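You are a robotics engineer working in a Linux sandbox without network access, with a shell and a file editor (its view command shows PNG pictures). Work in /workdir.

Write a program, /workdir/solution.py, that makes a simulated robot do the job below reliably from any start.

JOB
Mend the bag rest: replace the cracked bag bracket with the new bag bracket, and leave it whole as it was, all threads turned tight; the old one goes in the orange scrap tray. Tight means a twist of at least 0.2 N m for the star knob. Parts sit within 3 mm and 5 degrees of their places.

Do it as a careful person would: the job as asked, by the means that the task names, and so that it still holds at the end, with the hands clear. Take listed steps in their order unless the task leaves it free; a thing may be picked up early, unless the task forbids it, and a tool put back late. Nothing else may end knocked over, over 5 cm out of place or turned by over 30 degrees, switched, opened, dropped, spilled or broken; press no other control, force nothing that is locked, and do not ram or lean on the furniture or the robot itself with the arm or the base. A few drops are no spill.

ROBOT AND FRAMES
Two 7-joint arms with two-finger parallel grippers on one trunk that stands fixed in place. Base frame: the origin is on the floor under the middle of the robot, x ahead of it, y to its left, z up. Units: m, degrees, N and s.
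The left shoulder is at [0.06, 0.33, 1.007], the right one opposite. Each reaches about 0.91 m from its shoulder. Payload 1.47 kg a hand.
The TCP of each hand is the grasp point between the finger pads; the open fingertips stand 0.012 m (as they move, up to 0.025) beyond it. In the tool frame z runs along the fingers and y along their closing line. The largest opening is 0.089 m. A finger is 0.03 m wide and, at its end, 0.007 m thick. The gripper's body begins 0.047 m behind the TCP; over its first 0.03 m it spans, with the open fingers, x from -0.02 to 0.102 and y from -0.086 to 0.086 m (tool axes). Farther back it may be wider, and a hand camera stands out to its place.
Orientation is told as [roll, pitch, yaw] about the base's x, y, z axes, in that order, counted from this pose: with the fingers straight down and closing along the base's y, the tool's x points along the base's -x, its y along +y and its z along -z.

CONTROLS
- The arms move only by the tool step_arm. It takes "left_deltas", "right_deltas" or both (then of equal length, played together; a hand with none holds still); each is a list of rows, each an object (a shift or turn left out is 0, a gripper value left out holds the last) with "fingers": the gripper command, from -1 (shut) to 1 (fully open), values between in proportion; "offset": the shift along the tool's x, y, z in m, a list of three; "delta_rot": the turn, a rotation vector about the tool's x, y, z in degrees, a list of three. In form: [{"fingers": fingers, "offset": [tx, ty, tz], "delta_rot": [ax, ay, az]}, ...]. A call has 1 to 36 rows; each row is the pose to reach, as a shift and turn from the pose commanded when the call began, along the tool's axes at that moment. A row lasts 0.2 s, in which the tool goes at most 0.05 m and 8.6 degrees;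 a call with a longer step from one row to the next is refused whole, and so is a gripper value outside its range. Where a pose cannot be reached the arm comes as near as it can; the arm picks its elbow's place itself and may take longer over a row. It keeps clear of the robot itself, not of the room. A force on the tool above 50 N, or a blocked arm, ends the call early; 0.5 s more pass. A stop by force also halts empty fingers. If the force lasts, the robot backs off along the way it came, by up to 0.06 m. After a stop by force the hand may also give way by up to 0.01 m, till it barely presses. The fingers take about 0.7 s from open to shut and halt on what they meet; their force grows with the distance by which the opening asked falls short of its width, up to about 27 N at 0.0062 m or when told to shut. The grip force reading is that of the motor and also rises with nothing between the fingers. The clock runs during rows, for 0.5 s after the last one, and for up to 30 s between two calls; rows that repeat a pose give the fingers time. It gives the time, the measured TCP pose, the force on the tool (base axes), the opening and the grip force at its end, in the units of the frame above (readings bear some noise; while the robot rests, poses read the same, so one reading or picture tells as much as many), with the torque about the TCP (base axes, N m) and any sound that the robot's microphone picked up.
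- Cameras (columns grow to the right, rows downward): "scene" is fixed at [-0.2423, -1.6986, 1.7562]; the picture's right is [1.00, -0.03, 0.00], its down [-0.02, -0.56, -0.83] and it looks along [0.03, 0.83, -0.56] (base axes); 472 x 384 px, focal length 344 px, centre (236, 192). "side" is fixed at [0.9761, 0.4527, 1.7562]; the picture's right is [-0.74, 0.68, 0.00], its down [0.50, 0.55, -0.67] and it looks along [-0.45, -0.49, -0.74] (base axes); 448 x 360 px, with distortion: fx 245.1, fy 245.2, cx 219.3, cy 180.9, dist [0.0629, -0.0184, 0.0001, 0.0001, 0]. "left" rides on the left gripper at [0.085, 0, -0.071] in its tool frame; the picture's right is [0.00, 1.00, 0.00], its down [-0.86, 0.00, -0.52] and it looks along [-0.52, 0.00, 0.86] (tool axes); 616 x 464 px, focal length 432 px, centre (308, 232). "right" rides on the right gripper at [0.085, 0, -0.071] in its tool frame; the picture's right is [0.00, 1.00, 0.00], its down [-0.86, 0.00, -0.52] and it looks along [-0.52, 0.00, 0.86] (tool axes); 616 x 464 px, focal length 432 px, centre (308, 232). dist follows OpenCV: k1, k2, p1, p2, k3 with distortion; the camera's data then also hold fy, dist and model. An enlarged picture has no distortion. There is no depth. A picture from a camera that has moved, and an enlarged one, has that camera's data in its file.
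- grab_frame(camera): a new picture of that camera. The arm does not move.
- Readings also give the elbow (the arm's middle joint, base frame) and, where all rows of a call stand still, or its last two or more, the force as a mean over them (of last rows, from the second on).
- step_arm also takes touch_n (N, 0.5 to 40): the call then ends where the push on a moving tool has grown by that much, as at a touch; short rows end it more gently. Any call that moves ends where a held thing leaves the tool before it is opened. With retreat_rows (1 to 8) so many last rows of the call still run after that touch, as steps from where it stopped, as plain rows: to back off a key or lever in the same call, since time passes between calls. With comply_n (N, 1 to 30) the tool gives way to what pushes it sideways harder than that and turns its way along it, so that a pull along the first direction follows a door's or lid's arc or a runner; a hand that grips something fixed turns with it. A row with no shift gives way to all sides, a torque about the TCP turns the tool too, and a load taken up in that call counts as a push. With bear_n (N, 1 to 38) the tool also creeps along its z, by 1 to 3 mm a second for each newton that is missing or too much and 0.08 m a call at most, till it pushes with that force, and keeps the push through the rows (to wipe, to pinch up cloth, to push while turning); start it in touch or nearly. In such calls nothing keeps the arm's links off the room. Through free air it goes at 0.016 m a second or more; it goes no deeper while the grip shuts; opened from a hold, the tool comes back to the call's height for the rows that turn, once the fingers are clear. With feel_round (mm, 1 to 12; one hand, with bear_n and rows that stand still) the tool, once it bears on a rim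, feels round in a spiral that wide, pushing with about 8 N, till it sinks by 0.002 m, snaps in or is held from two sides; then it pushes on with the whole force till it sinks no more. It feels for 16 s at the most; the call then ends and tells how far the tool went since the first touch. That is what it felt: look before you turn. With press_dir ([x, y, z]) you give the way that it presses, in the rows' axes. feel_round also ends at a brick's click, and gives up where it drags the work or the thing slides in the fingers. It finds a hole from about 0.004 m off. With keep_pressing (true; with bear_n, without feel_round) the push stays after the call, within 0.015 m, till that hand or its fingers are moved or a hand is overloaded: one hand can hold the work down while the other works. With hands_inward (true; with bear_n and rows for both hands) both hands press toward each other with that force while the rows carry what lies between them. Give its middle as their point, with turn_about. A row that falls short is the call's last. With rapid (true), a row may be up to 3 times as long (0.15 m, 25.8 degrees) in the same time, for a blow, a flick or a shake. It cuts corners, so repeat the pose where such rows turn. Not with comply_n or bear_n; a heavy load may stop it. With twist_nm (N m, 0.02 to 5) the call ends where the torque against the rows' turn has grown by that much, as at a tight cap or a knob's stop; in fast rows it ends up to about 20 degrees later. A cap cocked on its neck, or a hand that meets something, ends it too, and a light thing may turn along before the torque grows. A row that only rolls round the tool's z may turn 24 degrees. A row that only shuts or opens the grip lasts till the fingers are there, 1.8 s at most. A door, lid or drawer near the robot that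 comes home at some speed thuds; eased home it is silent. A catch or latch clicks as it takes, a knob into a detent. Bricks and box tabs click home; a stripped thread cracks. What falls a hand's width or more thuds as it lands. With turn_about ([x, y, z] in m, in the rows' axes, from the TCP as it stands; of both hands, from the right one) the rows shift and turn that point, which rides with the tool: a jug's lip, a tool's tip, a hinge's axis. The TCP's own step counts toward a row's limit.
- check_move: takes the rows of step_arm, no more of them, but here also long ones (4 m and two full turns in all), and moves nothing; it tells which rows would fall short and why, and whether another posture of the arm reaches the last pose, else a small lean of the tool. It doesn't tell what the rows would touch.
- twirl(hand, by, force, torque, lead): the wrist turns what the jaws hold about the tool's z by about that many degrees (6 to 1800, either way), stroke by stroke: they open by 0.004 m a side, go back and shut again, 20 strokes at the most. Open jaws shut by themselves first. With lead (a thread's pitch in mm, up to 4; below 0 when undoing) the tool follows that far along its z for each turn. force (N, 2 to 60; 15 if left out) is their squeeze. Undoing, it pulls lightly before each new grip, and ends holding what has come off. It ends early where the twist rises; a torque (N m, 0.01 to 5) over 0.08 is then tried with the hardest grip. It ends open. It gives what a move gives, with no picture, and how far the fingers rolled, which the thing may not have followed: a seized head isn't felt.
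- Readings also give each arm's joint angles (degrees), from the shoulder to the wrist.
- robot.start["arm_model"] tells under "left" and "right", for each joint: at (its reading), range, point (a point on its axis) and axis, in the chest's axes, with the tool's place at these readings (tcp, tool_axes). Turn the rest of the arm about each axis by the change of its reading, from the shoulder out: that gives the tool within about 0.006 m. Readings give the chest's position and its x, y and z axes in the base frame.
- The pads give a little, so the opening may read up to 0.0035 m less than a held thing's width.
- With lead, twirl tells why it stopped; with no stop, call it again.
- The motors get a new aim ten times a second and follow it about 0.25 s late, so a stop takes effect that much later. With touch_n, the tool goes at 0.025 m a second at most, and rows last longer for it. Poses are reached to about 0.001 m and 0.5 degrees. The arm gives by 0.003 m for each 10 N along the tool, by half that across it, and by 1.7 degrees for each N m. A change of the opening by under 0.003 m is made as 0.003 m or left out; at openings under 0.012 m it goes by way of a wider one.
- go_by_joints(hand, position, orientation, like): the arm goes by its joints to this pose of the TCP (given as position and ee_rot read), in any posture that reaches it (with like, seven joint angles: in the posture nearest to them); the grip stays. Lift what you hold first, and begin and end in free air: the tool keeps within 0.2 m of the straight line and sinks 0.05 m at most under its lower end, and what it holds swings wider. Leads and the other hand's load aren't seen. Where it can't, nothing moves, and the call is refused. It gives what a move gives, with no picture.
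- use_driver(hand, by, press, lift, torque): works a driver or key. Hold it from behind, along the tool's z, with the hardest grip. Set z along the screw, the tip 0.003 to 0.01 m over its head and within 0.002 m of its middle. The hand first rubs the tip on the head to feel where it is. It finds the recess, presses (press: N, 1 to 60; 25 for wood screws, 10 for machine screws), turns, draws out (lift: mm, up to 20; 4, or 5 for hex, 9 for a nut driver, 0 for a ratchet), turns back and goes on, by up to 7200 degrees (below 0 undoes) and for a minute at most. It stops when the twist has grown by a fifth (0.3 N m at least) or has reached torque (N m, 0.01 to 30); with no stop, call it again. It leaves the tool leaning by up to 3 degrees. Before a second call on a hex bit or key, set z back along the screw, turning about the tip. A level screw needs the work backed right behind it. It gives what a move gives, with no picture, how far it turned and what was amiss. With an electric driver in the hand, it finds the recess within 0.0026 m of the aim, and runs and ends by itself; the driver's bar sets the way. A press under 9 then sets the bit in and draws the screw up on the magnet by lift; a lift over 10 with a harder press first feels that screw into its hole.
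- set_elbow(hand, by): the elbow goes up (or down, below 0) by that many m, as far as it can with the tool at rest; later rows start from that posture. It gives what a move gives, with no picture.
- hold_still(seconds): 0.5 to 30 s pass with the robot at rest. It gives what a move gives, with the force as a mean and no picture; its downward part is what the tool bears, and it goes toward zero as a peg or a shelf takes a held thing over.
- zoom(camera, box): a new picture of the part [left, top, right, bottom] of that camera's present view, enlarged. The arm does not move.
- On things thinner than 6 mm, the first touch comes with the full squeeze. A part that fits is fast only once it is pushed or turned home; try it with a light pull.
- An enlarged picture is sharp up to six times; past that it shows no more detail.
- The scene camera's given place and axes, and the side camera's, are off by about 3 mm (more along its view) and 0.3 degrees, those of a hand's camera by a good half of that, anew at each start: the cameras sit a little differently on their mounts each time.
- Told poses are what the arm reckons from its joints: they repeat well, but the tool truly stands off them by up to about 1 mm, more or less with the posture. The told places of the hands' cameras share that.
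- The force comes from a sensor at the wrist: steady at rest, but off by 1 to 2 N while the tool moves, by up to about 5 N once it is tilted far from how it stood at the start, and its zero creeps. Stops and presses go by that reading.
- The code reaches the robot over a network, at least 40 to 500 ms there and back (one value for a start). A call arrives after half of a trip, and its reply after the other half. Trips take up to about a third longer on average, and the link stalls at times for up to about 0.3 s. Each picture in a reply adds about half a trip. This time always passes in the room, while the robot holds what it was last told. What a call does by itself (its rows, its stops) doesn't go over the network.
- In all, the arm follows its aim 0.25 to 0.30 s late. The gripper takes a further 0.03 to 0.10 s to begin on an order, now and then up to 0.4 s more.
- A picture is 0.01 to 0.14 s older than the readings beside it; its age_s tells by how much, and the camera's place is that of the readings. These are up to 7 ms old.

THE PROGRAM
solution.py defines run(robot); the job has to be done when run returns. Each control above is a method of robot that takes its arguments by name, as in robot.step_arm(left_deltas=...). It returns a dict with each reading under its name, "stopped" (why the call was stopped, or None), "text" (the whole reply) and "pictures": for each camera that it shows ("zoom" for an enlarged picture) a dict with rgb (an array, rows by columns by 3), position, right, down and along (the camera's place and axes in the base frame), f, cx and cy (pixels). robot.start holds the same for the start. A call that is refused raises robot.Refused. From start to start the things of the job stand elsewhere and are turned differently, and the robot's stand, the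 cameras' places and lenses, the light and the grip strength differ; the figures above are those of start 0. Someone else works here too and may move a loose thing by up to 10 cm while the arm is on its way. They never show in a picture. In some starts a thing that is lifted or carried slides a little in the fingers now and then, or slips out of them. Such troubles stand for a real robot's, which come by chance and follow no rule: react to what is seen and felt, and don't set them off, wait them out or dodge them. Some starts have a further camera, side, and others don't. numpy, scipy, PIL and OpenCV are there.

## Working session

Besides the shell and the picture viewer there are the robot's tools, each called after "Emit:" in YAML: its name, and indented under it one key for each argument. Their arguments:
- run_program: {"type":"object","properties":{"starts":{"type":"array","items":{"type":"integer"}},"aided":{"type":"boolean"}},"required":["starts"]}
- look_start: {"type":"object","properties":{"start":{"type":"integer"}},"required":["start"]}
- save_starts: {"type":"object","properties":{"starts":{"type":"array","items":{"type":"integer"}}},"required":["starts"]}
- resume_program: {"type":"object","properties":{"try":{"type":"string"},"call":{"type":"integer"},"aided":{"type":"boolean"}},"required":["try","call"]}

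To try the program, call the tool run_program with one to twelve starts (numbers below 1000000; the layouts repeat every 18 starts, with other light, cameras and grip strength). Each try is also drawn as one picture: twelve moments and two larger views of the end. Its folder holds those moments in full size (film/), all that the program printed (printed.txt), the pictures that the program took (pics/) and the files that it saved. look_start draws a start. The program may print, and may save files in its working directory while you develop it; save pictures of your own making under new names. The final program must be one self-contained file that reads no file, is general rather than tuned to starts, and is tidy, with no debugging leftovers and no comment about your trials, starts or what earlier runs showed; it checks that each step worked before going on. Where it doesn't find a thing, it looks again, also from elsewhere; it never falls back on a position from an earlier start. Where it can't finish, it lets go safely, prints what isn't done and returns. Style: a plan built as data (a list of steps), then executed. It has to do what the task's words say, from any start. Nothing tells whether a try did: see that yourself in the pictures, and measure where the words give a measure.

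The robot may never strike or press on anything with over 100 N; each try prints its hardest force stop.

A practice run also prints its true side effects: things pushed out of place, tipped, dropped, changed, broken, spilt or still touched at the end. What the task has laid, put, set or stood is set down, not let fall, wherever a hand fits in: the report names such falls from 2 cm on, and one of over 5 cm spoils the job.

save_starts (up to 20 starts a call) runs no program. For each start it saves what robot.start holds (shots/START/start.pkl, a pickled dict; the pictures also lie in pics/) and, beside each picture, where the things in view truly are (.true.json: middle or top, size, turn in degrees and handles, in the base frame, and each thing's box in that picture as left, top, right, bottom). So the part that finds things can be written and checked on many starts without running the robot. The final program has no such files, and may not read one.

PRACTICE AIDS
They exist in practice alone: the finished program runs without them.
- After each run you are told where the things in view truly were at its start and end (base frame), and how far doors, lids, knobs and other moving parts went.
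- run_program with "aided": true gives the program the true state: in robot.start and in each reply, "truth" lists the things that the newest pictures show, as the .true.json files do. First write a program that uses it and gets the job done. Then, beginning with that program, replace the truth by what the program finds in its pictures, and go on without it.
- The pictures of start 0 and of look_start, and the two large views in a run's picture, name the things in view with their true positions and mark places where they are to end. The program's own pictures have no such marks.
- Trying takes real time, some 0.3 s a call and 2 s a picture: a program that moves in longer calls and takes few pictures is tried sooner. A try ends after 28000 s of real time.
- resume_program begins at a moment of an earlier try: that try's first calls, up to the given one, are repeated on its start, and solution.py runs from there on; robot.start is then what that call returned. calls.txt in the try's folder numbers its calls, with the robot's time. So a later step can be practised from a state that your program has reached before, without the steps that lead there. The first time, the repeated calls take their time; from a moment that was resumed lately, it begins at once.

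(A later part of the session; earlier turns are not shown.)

```bash
cd /workdir && ls && wc -l src/*.py dev/*.py && cat build.sh && cat src/a_head.py src/b_parts.py
```

```text
build.sh
clean.py
dev
mont.py
pics
runs
shots
solution.py
src
start0
tab.py
  104 src/a_head.py
  105 src/b_parts.py
  219 src/c_vision.py
  140 src/d_hand.py
   73 src/e_bench.py
  598 src/f_job.py
   15 dev/cam.py
   78 dev/debug.py
   99 dev/fake.py
   48 dev/lib0.py
   22 dev/t1.py
   21 dev/t2.py
   14 dev/t3.py
   47 dev/t4.py
   28 dev/t5.py
 1611 total
#!/bin/sh
cd /workdir; cat src/[a-f]_*.py > clean.py
if [ "$1" = clean ]; then cp clean.py solution.py; else cat clean.py dev/debug.py > solution.py; fi
python -m pyflakes clean.py 2>/dev/null; python -c "import ast;ast.parse(open('/workdir/solution.py').read())"; wc -l clean.py
"""Mend the bag rest: swap the cracked bag bracket for the new one.

The job is the list PLAN at the end of this file. Each step looks for its part with a hand
camera, moves it, and checks the result by sight, grip width, height or torque. A step that
goes wrong is begun again from what the cameras show. Units: m, degrees, N.
"""
import itertools
from dataclasses import dataclass

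import cv2
import numpy as np
from scipy import ndimage
from scipy.optimize import least_squares
from scipy.spatial.transform import Rotation

# The bag rest. Heights are above the bench.
STUD_PITCH = 0.068
STUD_TOP = 0.080
BRACKET_SEAT, PLATE_SEAT, KNOB_SEAT = 0.042, 0.058, 0.066
THREAD_LEAD, THREAD_TURNS = 0.001, 6
TIGHT, TIGHT_AIM = 0.2, 0.28
TRAY_FLOOR = 0.004

# The robot.
SHOULDER = (0.06, 0.33, 1.007)
ARM_LENGTH, WRIST_BACK, WRIST_ASIDE = 0.649, 0.247, 0.076
ROLL_RANGE = (27.0, 337.0)      # the tool's yaw, counted from the arm's own bearing
FULL_OPEN = 0.089
FINGER_HALF = 0.015
FINGER_ROOM = 0.010             # left on each side of a part as the fingers come down round it
SIDE_GIVE = 0.00015             # m for each N across the tool
STILL = (0, 0, 0)

# Places for the hands, with y counted toward each hand's own side.
HOME = (0.42, 0.35, 1.05)
LOOKOUTS = ((0.545, 0.17, 1.11), (0.62, 0.24, 1.07), (0.46, 0.17, 1.13), (0.55, 0.36, 1.11))
TRIES = 4


class Mishap(Exception):
    """Something did not go as planned; the step may be tried again."""


# ---------------------------------------------------------------- frames

def frame(position=(0, 0, 0), yaw=0.0, pitch=0.0, roll=0.0):
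    """A 4 x 4 pose from a position and turns about the x, y and z axes, in that order."""
    pose = np.eye(4)
    pose[:3, :3] = Rotation.from_euler("xyz", [roll, pitch, yaw], degrees=True).as_matrix()
    pose[:3, 3] = position
    return pose


FINGERS_DOWN = np.diag([-1.0, 1.0, -1.0, 1.0])
inverse = np.linalg.inv


def raised(pose, height):
    return frame((0, 0, height)) @ pose


def placed(pose, points):
    """Points of a part's own frame in the frame that its pose is given in."""
    return np.asarray(points, float) @ pose[:3, :3].T + pose[:3, 3]


def nudged(pose, changes):
    """The pose after each change: a shift and a rotation vector in its own axes."""
    changes = np.atleast_2d(changes)
    steps = np.tile(np.eye(4), (len(changes), 1, 1))
    steps[:, :3, 3] = changes[:, :3]
    steps[:, :3, :3] = Rotation.from_rotvec(changes[:, 3:], degrees=True).as_matrix()
    return pose @ steps


def heading(pose):
    return np.degrees(np.arctan2(pose[1, 0], pose[0, 0]))


def tilt(pose):
    return np.degrees(np.arccos(np.clip(pose[2, 2], -1, 1)))


def apart(one, other):
    return np.linalg.norm(one[:3, 3] - other[:3, 3])


def wrapped(angle, period=360.0):
    return (angle + period / 2) % period - period / 2


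def grid(*axes):
    return np.stack(np.meshgrid(*axes, indexing="ij"), -1).reshape(-1, len(axes))


def span(low, high, step):
    return np.linspace(low, high, max(2, int(np.ceil((high - low) / step)) + 1))


def ring(radius, height, count):
    angles = np.arange(count) * 2 * np.pi / count
    return np.stack([radius * np.cos(angles), radius * np.sin(angles), np.full(count, height)], 1)


# ---------------------------------------------------------------- shapes

class Edges:
    """A part's edges as short segments, each with its two faces' normals and a weight."""

    def __init__(self):
        self.ends, self.normals = np.zeros((0, 2, 3)), np.zeros((0, 2, 3))
        self.outline, self.inner = np.zeros(0), np.zeros(0)

    def add(self, start, end, normals, outline, inner, step):
        """An edge weighs `outline` where one of its faces is seen and `inner` where both are."""
        count = max(1, round(np.linalg.norm(np.subtract(end, start)) / step))
        points = np.linspace(start, end, count + 1)
        self.ends = np.concatenate([self.ends, np.stack([points[:-1], points[1:]], 1)])
        self.normals = np.concatenate([self.normals, np.tile(normals, (count, 1, 1))])
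        self.outline = np.append(self.outline, np.full(count, outline))
        self.inner = np.append(self.inner, np.full(count, inner))

    def add_hole(self, centre, radius, weight, count=8):
        rim = centre + ring(radius * (1 + 3.3 / count ** 2), 0, count)
        for start, end in zip(rim, np.roll(rim, -1, 0)):
            self.add(start, end, [(0, 0, 1), (0, 0, 1)], weight, weight, 1)


class Prism:
    """A part with one side profile all across its width. Its origin is the middle of its foot."""

    turns = (0, 180)

    def __init__(self, half_profile, width, step=1.0, channel="grey", inner=0.5, holes=False):
        half = np.array(half_profile, float)
        self.profile = np.concatenate([half, half[::-1] * (-1, 1)])
        self.width, self.channel = width, channel
        self.length, self.height = 2 * half[:, 0].max(), half[:, 1].max()
        self.middle_height = half[-1, 1]
        following = np.roll(self.profile, -1, 0)
        run = following - self.profile
        normals = np.stack([run[:, 1], 0 * run[:, 0], -run[:, 0]], 1)
        self.edges, points = Edges(), []
        for k, ((x0, z0), (x1, z1)) in enumerate(zip(self.profile, following)):
            for y in (-width / 2, width / 2):
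                self.edges.add((x0, y, z0), (x1, y, z1), [normals[k], (0, y, 0)], 1, inner, step)
            self.edges.add((x0, -width / 2, z0), (x0, width / 2, z0),
                           [normals[k - 1], normals[k]], 1.5, inner, step)
            for share, y in grid(span(0, 1, 0.004 / np.hypot(*run[k])), span(-width / 2, width / 2, 0.004)):
                points.append((x0 + share * (x1 - x0), y, z0 + share * (z1 - z0)))
        self.points = np.array(points)
        if holes:
            for x in (-STUD_PITCH / 2, STUD_PITCH / 2):
                self.edges.add_hole((x, 0, self.middle_height), 0.0039, 1)


class Knob:
    """The star knob: a round body with seven ribs and a hole through its middle."""

    turns = tuple(range(0, 360, 30))
    width, length, height, middle_height, ribs = 0.026, 0.026, 0.018, 0.018, 7
    channel = "gold"

    def __init__(self):
        self.hull = np.concatenate([ring(0.0115, 0, 21), ring(0.0132, self.height, 21)] + [
            placed(frame(yaw=aside), ring(radius - 0.00005 * abs(aside), height, self.ribs))
            for aside in (-6, 0, 6) for radius, height in ((0.0141, 0.004), (0.0147, 0.0167))])
        self.points = np.concatenate([ring(r, z, 16) for r in (0.004, 0.009, 0.014) for z in (0, self.height)])
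        self.edges = Edges()
        self.edges.add_hole((0, 0, self.height), 0.003, 1, 12)


BRACKET = Prism([(0.068, 0), (0.098, 0.0135), (0.104, 0.047), (0.095, 0.050), (0.0905, 0.0255),
                 (0.068, 0.016)], 0.036, 0.018, holes=True)
PLATE = Prism([(0.052, 0), (0.052, 0.008)], 0.024, 0.012, holes=True)
TRAY = Prism([(0.123, 0), (0.125, 0.030)], 0.100, 0.025, "orange", inner=1)
REST_BAR = Prism([(0.113, 0), (0.113, BRACKET_SEAT)], 0.034)
REST_FOOT = Prism([(0.078, 0), (0.078, 0.011)], 0.096)
KNOB = Knob()


def fingertip(width):
    """How far the fingertips stand beyond the TCP at an opening."""
    return np.interp(width, (0, 0.026, 0.045, 0.06, FULL_OPEN), (0.0258, 0.0264, 0.0252, 0.0225, 0.0137))


def hand_points(width):
    """Points on the underside of the hand, in the tool frame."""
    half, across = width / 2, (-FINGER_HALF, 0, FINGER_HALF)
    finger = [(x, side * (half + y), z) for x in across for side in (-1, 1) for y, z in (
        (0, fingertip(width)), (0.007, fingertip(width)), (0.017, 0.008), (0.028, -0.02),
        (0.04, -0.035), (0.05, -0.047))]
    return np.concatenate([
        finger,
        grid(span(-0.028, 0.028, 0.014), span(-0.052, 0.052, 0.014), [-0.047]),
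        grid(span(0.042, 0.11, 0.014), span(-0.02, 0.02, 0.014), [-0.06]),
        grid((-0.06, -0.044), span(-0.03, 0.03, 0.015), [-0.082]),
        ring(0.055, -0.13, 16)])


def grip_pose(part, pitch=0, offset=0.0, lean=0):
    """The tool's pose in a part's frame: pitched and shifted along the part, leaning across it."""
    slope = np.radians(pitch)
    height = (0.22 * part.middle_height + fingertip(part.width) * np.cos(slope)
              + FINGER_HALF * abs(np.sin(slope)))
    lift = (part.width / 2 + FINGER_ROOM + 0.005) * abs(np.sin(np.radians(lean)))
    return frame((0, 0, lift), roll=lean) @ frame((offset, 0, height), pitch=pitch) @ FINGERS_DOWN
```

```bash
cd /workdir && cat src/c_vision.py
```

```text
# ---------------------------------------------------------------- seeing

class View:
    """One picture of a hand camera, with the places that the hand itself hides."""

    def __init__(self, picture, tool, width, camera_error):
        self.raw = np.asarray(picture["rgb"], np.uint8)
        self.focal, self.centre = picture["f"], np.array([picture["cx"], picture["cy"]])
        self.told = np.eye(4)
        self.told[:3] = np.column_stack([picture[k] for k in ("right", "down", "along", "position")])
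        self.camera, self.tool = self.told, tool
        self.clear = np.ones(self.raw.shape[:2], np.uint8)
        self.clear[:3], self.clear[-3:], self.clear[:, :3], self.clear[:, -3:] = 0, 0, 0, 0
        for side in (-1, 1):
            finger = [(x, side * (width / 2 + y), fingertip(width) - back) for x in (-0.0155, 0.0155)
                      for y, back in ((-0.001, 0), (0.009, 0), (0.016, 0.017), (0.03, 0.05), (-0.001, 0.06))]
            self.hide(placed(tool, finger))
        self.correct(camera_error)

    def hide(self, points):
        self.clear &= 1 - self.silhouette(points)
        self.cache = {}

    def correct(self, camera_error):
        self.camera = nudged(self.told, camera_error)[0]

    def project(self, points):
        local = (points - self.camera[:3, 3]) @ self.camera[:3, :3]
        return self.centre + self.focal * local[..., :2] / np.maximum(local[..., 2:], 1e-3)

    def cast(self, pixels, height):
        """Where the rays through pixels meet a level plane."""
        slopes = (np.asarray(pixels, float) - self.centre) / self.focal
        rays = slopes @ self.camera[:3, :2].T + self.camera[:3, 2]
        return self.camera[:3, 3] + rays * (height - self.camera[2, 3]) / np.minimum(rays[..., 2:], -1e-3)

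    def scale(self, point):
        """Pixels to the metre at a point."""
        return self.focal / max((point - self.camera[:3, 3]) @ self.camera[:3, 2], 0.02)

    def silhouette(self, points):
        mask = np.zeros(self.raw.shape[:2], np.uint8)
        corners = np.clip(self.project(points), -5000, 5000).round().astype(np.int32)
        return cv2.fillConvexPoly(mask, cv2.convexHull(corners), 1)

    def under(self, mask, points):
        """The mask's values where points show in the picture; 0 outside it."""
        u, v = np.moveaxis(self.project(points).round().astype(int), -1, 0)
        inside = (u >= 0) & (u < mask.shape[1]) & (v >= 0) & (v < mask.shape[0])
        return mask[v * inside, u * inside] * inside

    def channel(self, name):
        """The picture as one number a pixel: brightness, or how yellow or orange it is."""
        if name not in self.cache:
            rgb = cv2.GaussianBlur(self.raw.astype(np.float32), (0, 0), 0.7)
            spread = (rgb.max(2) - rgb.min(2)) / (rgb.max(2) + 1)
            neutral = rgb[(spread < 0.35) & (rgb.max(2) > 50) & (rgb.max(2) < 240)]
            if len(neutral) > 1000:
                cast = np.median(neutral / neutral.mean(1, keepdims=True), 0)
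                rgb = rgb / cast
            red, green, blue = np.moveaxis(rgb, 2, 0)
            hue = (green - blue) / np.maximum(red - blue, 1)
            vivid = np.clip(((red - blue) / (red + blue + 12) - 0.2) / 0.2, 0, 1)
            self.cache.update(
                grey=np.log(rgb.mean(2) + 8), spread=(rgb.max(2) - rgb.min(2)) / (rgb.max(2) + 10),
                gold=np.log(np.maximum(red - blue, 0) + 8),
                yellow=vivid * np.clip((0.29 - abs(hue - 0.74)) / 0.08, 0, 1),
                orange=vivid * np.clip((0.22 - abs(hue - 0.33)) / 0.08, 0, 1))
        return self.cache[name]

    def steps(self, name, blur):
        """The channel's gradient, scaled to the height of a step, and where it can be trusted."""
        key = name, round(blur, 1)
        if key not in self.cache:
            smooth = cv2.GaussianBlur(self.channel(name), (0, 0), blur)
            dv, du = np.gradient(smooth * 2.5 * blur)
            trusted = cv2.distanceTransform(self.clear, cv2.DIST_L2, 3) > blur
            self.cache[key] = np.dstack([du, dv, trusted]).astype(np.float32)
        return self.cache[key]


def edge_match(view, part, poses, blur, samples=5):
    """For each pose: how well the part's edges lie on the picture's, and the share in view."""
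    edges, turns, places = part.edges, poses[:, :3, :3], poses[:, :3, 3]
    ends = edges.ends.reshape(-1, 3) @ turns.transpose(0, 2, 1) + places[:, None]
    ends = view.project(ends).astype(np.float32).reshape(len(poses), -1, 2, 2)
    run = ends[:, :, 1] - ends[:, :, 0]
    steps = view.steps(part.channel, blur)
    found = sum(cv2.remap(steps, ends[:, :, 0] + np.float32((k + 0.5) / samples) * run, None,
                          cv2.INTER_LINEAR) for k in range(samples)) / samples
    length = np.linalg.norm(run, axis=2) + 1e-6
    across = abs(found[..., 0] * run[..., 1] - found[..., 1] * run[..., 0]) / length
    along = abs(found[..., 0] * run[..., 0] + found[..., 1] * run[..., 1]) / length
    contrast = np.maximum(across - along, 0)
    eye = np.einsum("kji,kj->ki", turns, view.camera[:3, 3] - places)
    facing = eye @ edges.normals.reshape(-1, 3).T > (edges.normals * edges.ends[:, :1]).sum(2).ravel()
    faces = facing.reshape(len(poses), -1, 2).sum(2)
    weight = (faces == 1) * edges.outline + (faces == 2) * edges.inner
    seen = weight * found[..., 2] ** 2
    match = (seen * contrast / (contrast + 0.15)).sum(1) / (seen.sum(1) + 1e-6)
    return match, seen.sum(1) / (weight.sum(1) + 1e-6)


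def merit(match, share):
    """A match counts for more, the more of the part it rests on."""
    return 0.2 + (match - 0.2) * np.sqrt(share)


def fit_edges(view, part, pose, spread):
    """Refine a pose within the given spread. Returns it with its match and its share in view."""
    random, spread = np.random.default_rng(0), np.array(spread, float)
    scale = view.scale(pose[:3, 3])
    best, scatter = np.zeros(6), np.eye(6)
    for share in (1, 0.5, 0.25, 0.12, 0.06):
        blur = max(1.0, 0.4 * share * spread[:3].max() * scale)
        for _ in range(4):
            units = random.multivariate_normal(best, scatter, 200)
            units[0] = best
            worth = merit(*edge_match(view, part, nudged(pose, units * spread), blur))
            elite = units[np.argsort(0.002 * (units ** 2 @ (spread > 0)) - worth)[:25]]
            steps, best = elite - best, elite[:8].mean(0)
            scatter = 0.3 * scatter + steps.T @ steps / len(steps) + np.eye(6) * (0.04 * share) ** 2
    pose = nudged(pose, best * spread)
    match, share = edge_match(view, part, pose, max(1.0, 0.0004 * scale))
    return pose[0], match[0], share[0]


def search_edges(view, part, centres, count=6):
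    """The best level poses of a part over some places for its middle, refined, best first."""
    if not len(centres):
        return []
    step = part.width / 6
    blur = max(1.0, 0.5 * step * view.scale(centres.mean(0)))
    yaws = np.arange(0, 180, np.degrees(2.5 * step / part.length))
    poses = np.array([frame(yaw=yaw) for yaw in yaws])[None].repeat(len(centres), 0)
    poses[:, :, :3, 3] = centres[:, None]
    poses = poses.reshape(-1, 4, 4)
    worth = np.concatenate([merit(*edge_match(view, part, poses[k:k + 2000], blur, 1))
                            for k in range(0, len(poses), 2000)])
    fits = []
    while len(fits) < count and worth.max() > 0:
        pose = poses[worth.argmax()]
        worth[np.linalg.norm(poses[:, :3, 3] - pose[:3, 3], axis=1) < 2.5 * step] = 0
        fits.append(fit_edges(view, part, pose, (step, 0.7 * step, 0, 0, 0, 3)))
    return sorted(fits, key=lambda fit: -merit(*fit[1:]))


def yellow_blobs(view):
    """The outlines of the yellow patches."""
    mask = cv2.morphologyEx((view.channel("yellow") > 0.5).astype(np.uint8), cv2.MORPH_OPEN, np.ones((3, 3)))
    mask = cv2.morphologyEx(mask, cv2.MORPH_CLOSE, np.ones((5, 5)))
    outlines = cv2.findContours(mask, cv2.RETR_EXTERNAL, cv2.CHAIN_APPROX_NONE)[0]
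    return [outline[:, 0] for outline in outlines if cv2.contourArea(outline) > 120]


def fit_outline(view, outline, pose, spread, gap=1.0):
    """Fit the knob, seen through a gap between the fingers, to a patch's outline.

    Returns the pose and the misfit in metres.
    """
    directions = ring(1, 0, 36)[:, :2].T
    reach = (outline @ directions).max(0) + 0.3
    scale, spread, to_tool = view.scale(pose[:3, 3]), np.array(spread, float), inverse(view.tool)

    def misfit(units, rib):
        points = placed(to_tool @ nudged(pose, units * spread)[0] @ frame(yaw=rib + 10 * units[5]), KNOB.hull)
        points[:, 1] = np.clip(points[:, 1], -gap / 2, gap / 2)
        model = (view.project(placed(view.tool, points)) @ directions).max(0)
        return np.append((model - reach) / (0.0004 * scale), units * (1, 1, 1, 1, 1, 0.01))

    fits = [least_squares(misfit, np.zeros(6), args=(rib,), loss="soft_l1", max_nfev=15)
            for rib in np.arange(3) * 120 / KNOB.ribs]
    best = min(fits, key=lambda fit: fit.cost)
    return nudged(pose, best.x * spread)[0], 0.0004 * np.sqrt(np.mean(best.fun[:-6] ** 2))


def upright_knobs(view, height):
    """The poses of the knobs that stand with their feet at a height."""
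    knobs = []
    for outline in yellow_blobs(view):
        middle = view.cast((outline.min(0) + outline.max(0)) / 2, height + 0.011)
        pose, misfit = fit_outline(view, outline, frame((*middle[:2], height)), (0.01, 0.01, 0, 0, 0, 0))
        if misfit < 0.0012:
            pose, match, _ = fit_edges(view, KNOB, pose, (0.0008, 0.0008, 0, 0, 0, 0))
            if match > 0.4:
                knobs.append(pose)
    return knobs


def sight_rest(view):
    """The rest's frame on the bench, from the nearest pair of knobs a stud pitch apart."""
    eye, found = view.camera[:3, 3], []
    for pair in itertools.combinations(yellow_blobs(view), 2):
        rays = view.cast([(o.min(0) + o.max(0)) / 2 for o in pair], eye[2] - 1) - eye
        middles = eye + rays * STUD_PITCH / np.linalg.norm(rays[0] - rays[1])
        sizes = [np.sqrt(cv2.contourArea(cv2.convexHull(o))) / view.scale(m) for o, m in zip(pair, middles)]
        if all(0.022 < size < 0.032 for size in sizes):
            dx, dy, _ = middles[1] - middles[0]
            foot = middles.mean(0) - (0, 0, KNOB_SEAT + 0.011)
            found.append(frame(foot, np.degrees(np.arctan2(dy, dx)) % 180))
    return max(found, key=lambda pose: pose[2, 3], default=None)


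def bare_bench(view, rest):
    """Which pixels show the bare bench top: smooth, grey, and reaching to before the rest."""
    grey, steps = view.channel("grey"), view.steps("grey", 1.5)
    smooth = (np.hypot(steps[..., 0], steps[..., 1]) < 0.07) & (view.channel("spread") < 0.14)
    smooth &= view.clear > 0
    level = np.percentile(grey[smooth], 70) if smooth.any() else np.inf
    labels, _ = ndimage.label(ndimage.binary_opening(smooth & (grey > level - 0.75), iterations=2))
    bench = np.zeros_like(smooth)
    for label in np.flatnonzero(np.bincount(labels.ravel())[1:] > 600) + 1:
        patch = labels == label
        nearest = view.cast(np.argwhere(patch)[::20, ::-1], rest[2, 3])[:, 0].min()
        if nearest < rest[0, 3] + 0.08 and np.percentile(grey[patch], 80) > level - 0.3:
            bench |= patch
    return ndimage.binary_closing(bench, iterations=2)
```

```bash
cd /workdir && cat src/d_hand.py src/e_bench.py
```

```text
# ---------------------------------------------------------------- one arm

class Hand:
    """One arm with its gripper and camera. Poses are those of the TCP in the base frame."""

    def __init__(self, robot, side):
        self.robot, self.side = robot, side
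        self.sign = 1 if side == "left" else -1
        self.shoulder = np.array(SHOULDER) * (1, self.sign, 1)
        self.camera_error = np.zeros(6)
        self.rest = None                    # the rest's frame, as this arm has measured it
        self.load, self.held = None, None   # the thing in the fingers and its pose in the tool frame
        self.read(robot.start)

    def read(self, reply):
        roll, pitch, yaw = reply[f"{self.side}_ee_rot"]
        self.pose = frame(reply[f"{self.side}_position"], yaw, pitch, roll) @ FINGERS_DOWN
        self.force = np.array(reply[f"{self.side}_ft_force"])
        self.twist = reply[f"{self.side}_torque"][2]
        self.width = reply[f"{self.side}_gripper_width"]
        return reply.get("stopped")

    def view(self, picture):
        return View(picture, self.pose, self.width, self.camera_error)

    def look(self):
        return self.view(self.robot.grab_frame(camera=self.side)["pictures"][self.side])

    # Reach

    def bearing(self, position):
        return np.degrees(np.arctan2(position[1] - self.shoulder[1], position[0] - self.shoulder[0]))

    def upright(self, position, roll):
        """The pose with the fingers straight down and the wrist at a point of its range."""
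        return frame(position, self.bearing(position) + self.sign * roll) @ FINGERS_DOWN

    def roll_at(self, pose):
        return wrapped(self.sign * (heading(pose @ FINGERS_DOWN) - self.bearing(pose[:3, 3])) - 170) + 170

    def slack(self, pose):
        """How much farther the arm could stretch at a pose."""
        out, axis = pose[:3, 3] - self.shoulder, pose[:3, 2]
        along = out @ axis
        return ARM_LENGTH - np.hypot(along - WRIST_BACK, np.sqrt(out @ out - along ** 2) - WRIST_ASIDE)

    def within_reach(self, pose, slack=0.004):
        """The pose, drawn level toward the shoulder as far as is needed."""
        for _ in range(3):
            inward = (self.shoulder - pose[:3, 3]) * (1, 1, 0)
            pose = frame(inward / np.linalg.norm(inward) * max(0, slack - self.slack(pose))) @ pose
        return pose

    def way(self, start, goal, step):
        """Poses on the straight way to a goal, with the wrist staying inside its range."""
        def coordinates(pose):
            roll, pitch, _ = Rotation.from_matrix((pose @ FINGERS_DOWN)[:3, :3]).as_euler("xyz", degrees=True)
            return np.array([*pose[:3, 3], self.bearing(pose[:3, 3]) + self.sign * self.roll_at(pose), pitch, roll])

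        first, last = coordinates(start), coordinates(goal)
        count = max(1, int(np.ceil(max(apart(start, goal) / step, np.linalg.norm((last - first)[3:]) / 7.2))))
        return [frame(c[:3], *c[3:]) @ FINGERS_DOWN for c in np.linspace(first, last, count + 1)[1:]]

    # Moves

    def play(self, rows, **options):
        """Play rows of (offset, turn, opening). Returns why they ended early, if they did."""
        deltas = []
        for offset, turn, width in rows:
            deltas.append({"offset": [float(v) for v in offset], "delta_rot": [float(v) for v in turn]})
            if width is not None:
                deltas[-1]["fingers"] = float(np.clip(2 * width / FULL_OPEN - 1, -1, 1))
        stopped = self.read(self.robot.step_arm(**{f"{self.side}_deltas": deltas}, **options))
        if self.load is not None and stopped:
            self.read(self.robot.hold_still(seconds=0.5))
        if self.load is not None and not self.grips(self.load.part):
            thing, self.load = self.load, None
            thing.pose, thing.lost = self.pose @ self.held, True
            raise Mishap(f"the {thing.name} left the fingers")
        return stopped

    def follow(self, poses, width=None, **options):
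        """Go through poses. With a touch asked for, returns whether one ended the way."""
        while poses:
            to_tool, rows = inverse(self.pose), []
            for pose in poses[:36]:
                step = to_tool @ pose
                rows.append((step[:3, 3], Rotation.from_matrix(step[:3, :3]).as_rotvec(degrees=True), width))
                if np.linalg.norm(rows[-1][1]) > 165:
                    break
            stopped = self.play(rows, **options)
            if stopped and options:
                return True
            if stopped or apart(self.pose, poses[len(rows) - 1]) > 0.008:
                raise Mishap(f"the {self.side} hand did not arrive ({stopped or 'out of reach'})")
            poses = poses[len(rows):]
        return False

    def move(self, goal, step=0.025, width=None):
        self.follow(self.way(self.pose, goal, step), width)

    def settle(self, goal):
        """Go to a pose near by and take out what is left of the error."""
        for _ in range(3):
            if apart(self.pose, goal) > 0.0005 or self.pose[:3, 0] @ goal[:3, 0] < 0.9999:
                self.move(goal, 0.012)

    def feel(self, goal, step=0.002, force=3):
        """Go slowly to a pose. Returns whether a touch ended the way."""
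        return self.follow(self.way(self.pose, goal, step), touch_n=force)

    def open_to(self, width):
        self.load = None
        self.play([(STILL, STILL, width)])

    def grips(self, part):
        return -0.004 < self.width - part.width < 0.003

    def roll(self, angle, rise=0.0, width=None, start=None, **options):
        """Set the fingers, go to a start point, then turn the upright tool anticlockwise."""
        shift = np.zeros(3) if start is None else placed(inverse(self.pose), start)
        rows = [] if width is None else [(STILL, STILL, width)]
        rows += [] if start is None else [(shift, STILL, None)]
        rows += [(shift - (0, 0, rise * share), (0, 0, -angle * share), None)
                 for share in span(0, 1, 23.9 / max(abs(angle), 1))[1:]]
        return self.play(rows, **options)

    def feel_for_holes(self, radius):
        """Bear straight down on the load and feel round till it sinks."""
        down = self.pose[:3, :3].T @ (0, 0, -1)
        self.play([(STILL, STILL, None)] * 2, bear_n=6, feel_round=radius, press_dir=[float(v) for v in down])

    def tool_for(self, pose):
        """The tool's pose that brings the load to a pose."""
        return pose @ inverse(self.held)

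    def load_height(self):
        return (self.pose @ self.held)[2, 3]


# ---------------------------------------------------------------- the bench

@dataclass(eq=False)
class Thing:
    name: str
    part: object
    seat: np.ndarray = None     # its place in the rest's frame
    pose: np.ndarray = None     # where it was last known to be
    fitted: bool = False        # it is on the studs
    lost: bool = False          # it has to be looked for


class Bench:
    """A map of how high things stand on the bench round the rest."""

    CELL, UNSEEN = 0.005, 0.16

    def __init__(self, rest, things, views):
        self.rest, self.things, self.top = rest, things, rest[2, 3]
        self.corner = rest[:2, 3] - (0.4, 0.65)
        self.cells = self.corner + self.CELL * np.moveaxis(np.indices((150, 260)) + 0.5, 0, -1)
        studs = [ring(0.003, STUD_TOP, 4) + (x, 0, 0) for x in (-STUD_PITCH / 2, STUD_PITCH / 2)]
        self.fixed = [placed(rest, points) for points in (REST_FOOT.points, REST_BAR.points, *studs)]
        known = self.fixed + [placed(thing.pose, thing.part.points) for thing in things]
        levels = np.arange(0, self.UNSEEN, 0.01)
        empty = np.zeros((*self.cells.shape[:2], len(levels) + 1), bool)
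        empty[..., -1], fronts = True, []
        for view in views:
            bare = bare_bench(view, rest)
            if bare.any():
                fronts.append(np.percentile(view.cast(np.argwhere(bare)[::10, ::-1], self.top)[:, 0], 0.2))
            explained = np.max([view.silhouette(points) for points in known], 0)
            passed = bare | (cv2.dilate(explained, np.ones((15, 15))) & view.clear).astype(bool)
            for k, level in enumerate(levels):
                points = np.dstack([self.cells, np.full(self.cells.shape[:2], self.top + level)])
                empty[..., k] |= view.under(passed, points) > 0
        if not fronts:
            raise Mishap("no bare bench is to be seen")
        self.front = min(fronts)
        self.ground = ndimage.grey_opening(0.01 * empty.argmax(2), 2)
        self.ground[self.cells[..., 0] < self.front + 0.015] = 0

    def index(self, points):
        index = np.clip((points[..., :2] - self.corner) // self.CELL, 0, np.subtract(self.ground.shape, 1))
        return tuple(np.moveaxis(index.astype(int), -1, 0))

    def heights(self, *without, grow=0.0, unknown=True):
        """The height of what stands on each cell, with all things grown sideways a little."""
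        heights = self.ground * unknown
        for points in self.fixed + [placed(t.pose, t.part.points) for t in self.things if t not in without]:
            np.maximum.at(heights, self.index(points), points[:, 2] - self.top)
        return ndimage.maximum_filter(heights, 2 * round(grow / self.CELL) + 1)

    def clearance(self, heights, points):
        return (points[:, 2] - self.top - heights[self.index(points)]).min()

    def free_spots(self, thing, hand):
        """Poses for a thing on the bare bench that a hand reaches well, the best first."""
        part = thing.part
        free = (self.heights(thing) < 0.002) & (self.cells[..., 0] > self.front + 0.015)
        room = ndimage.distance_transform_edt(free) * self.CELL - part.width / 2
        places, spots = self.cells[::2, ::2].reshape(-1, 2), []
        for yaw in (0, 90) if part.length > part.width else (0,):
            middle_line = np.outer(np.linspace(-0.5, 0.5, 9) * (part.length - part.width), frame(yaw=yaw)[:2, 0])
            gaps = room[self.index(places[:, None] + middle_line)].min(1)
            costs = (np.linalg.norm(places - self.rest[:2, 3], axis=1) + 10 * np.maximum(0, 0.038 - gaps)
                     + np.maximum(0, self.front + 0.09 - places[:, 0]))
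            spots += [(costs[k], (*places[k], self.top), yaw) for k in np.flatnonzero(gaps > 0.02)]
        poses = (frame(place, yaw) for _, place, yaw in sorted(spots)
                 if hand.slack(hand.upright(np.add(place, (0, 0, 0.1)), 0)) > 0.025)
        return list(itertools.islice(poses, 8))
```

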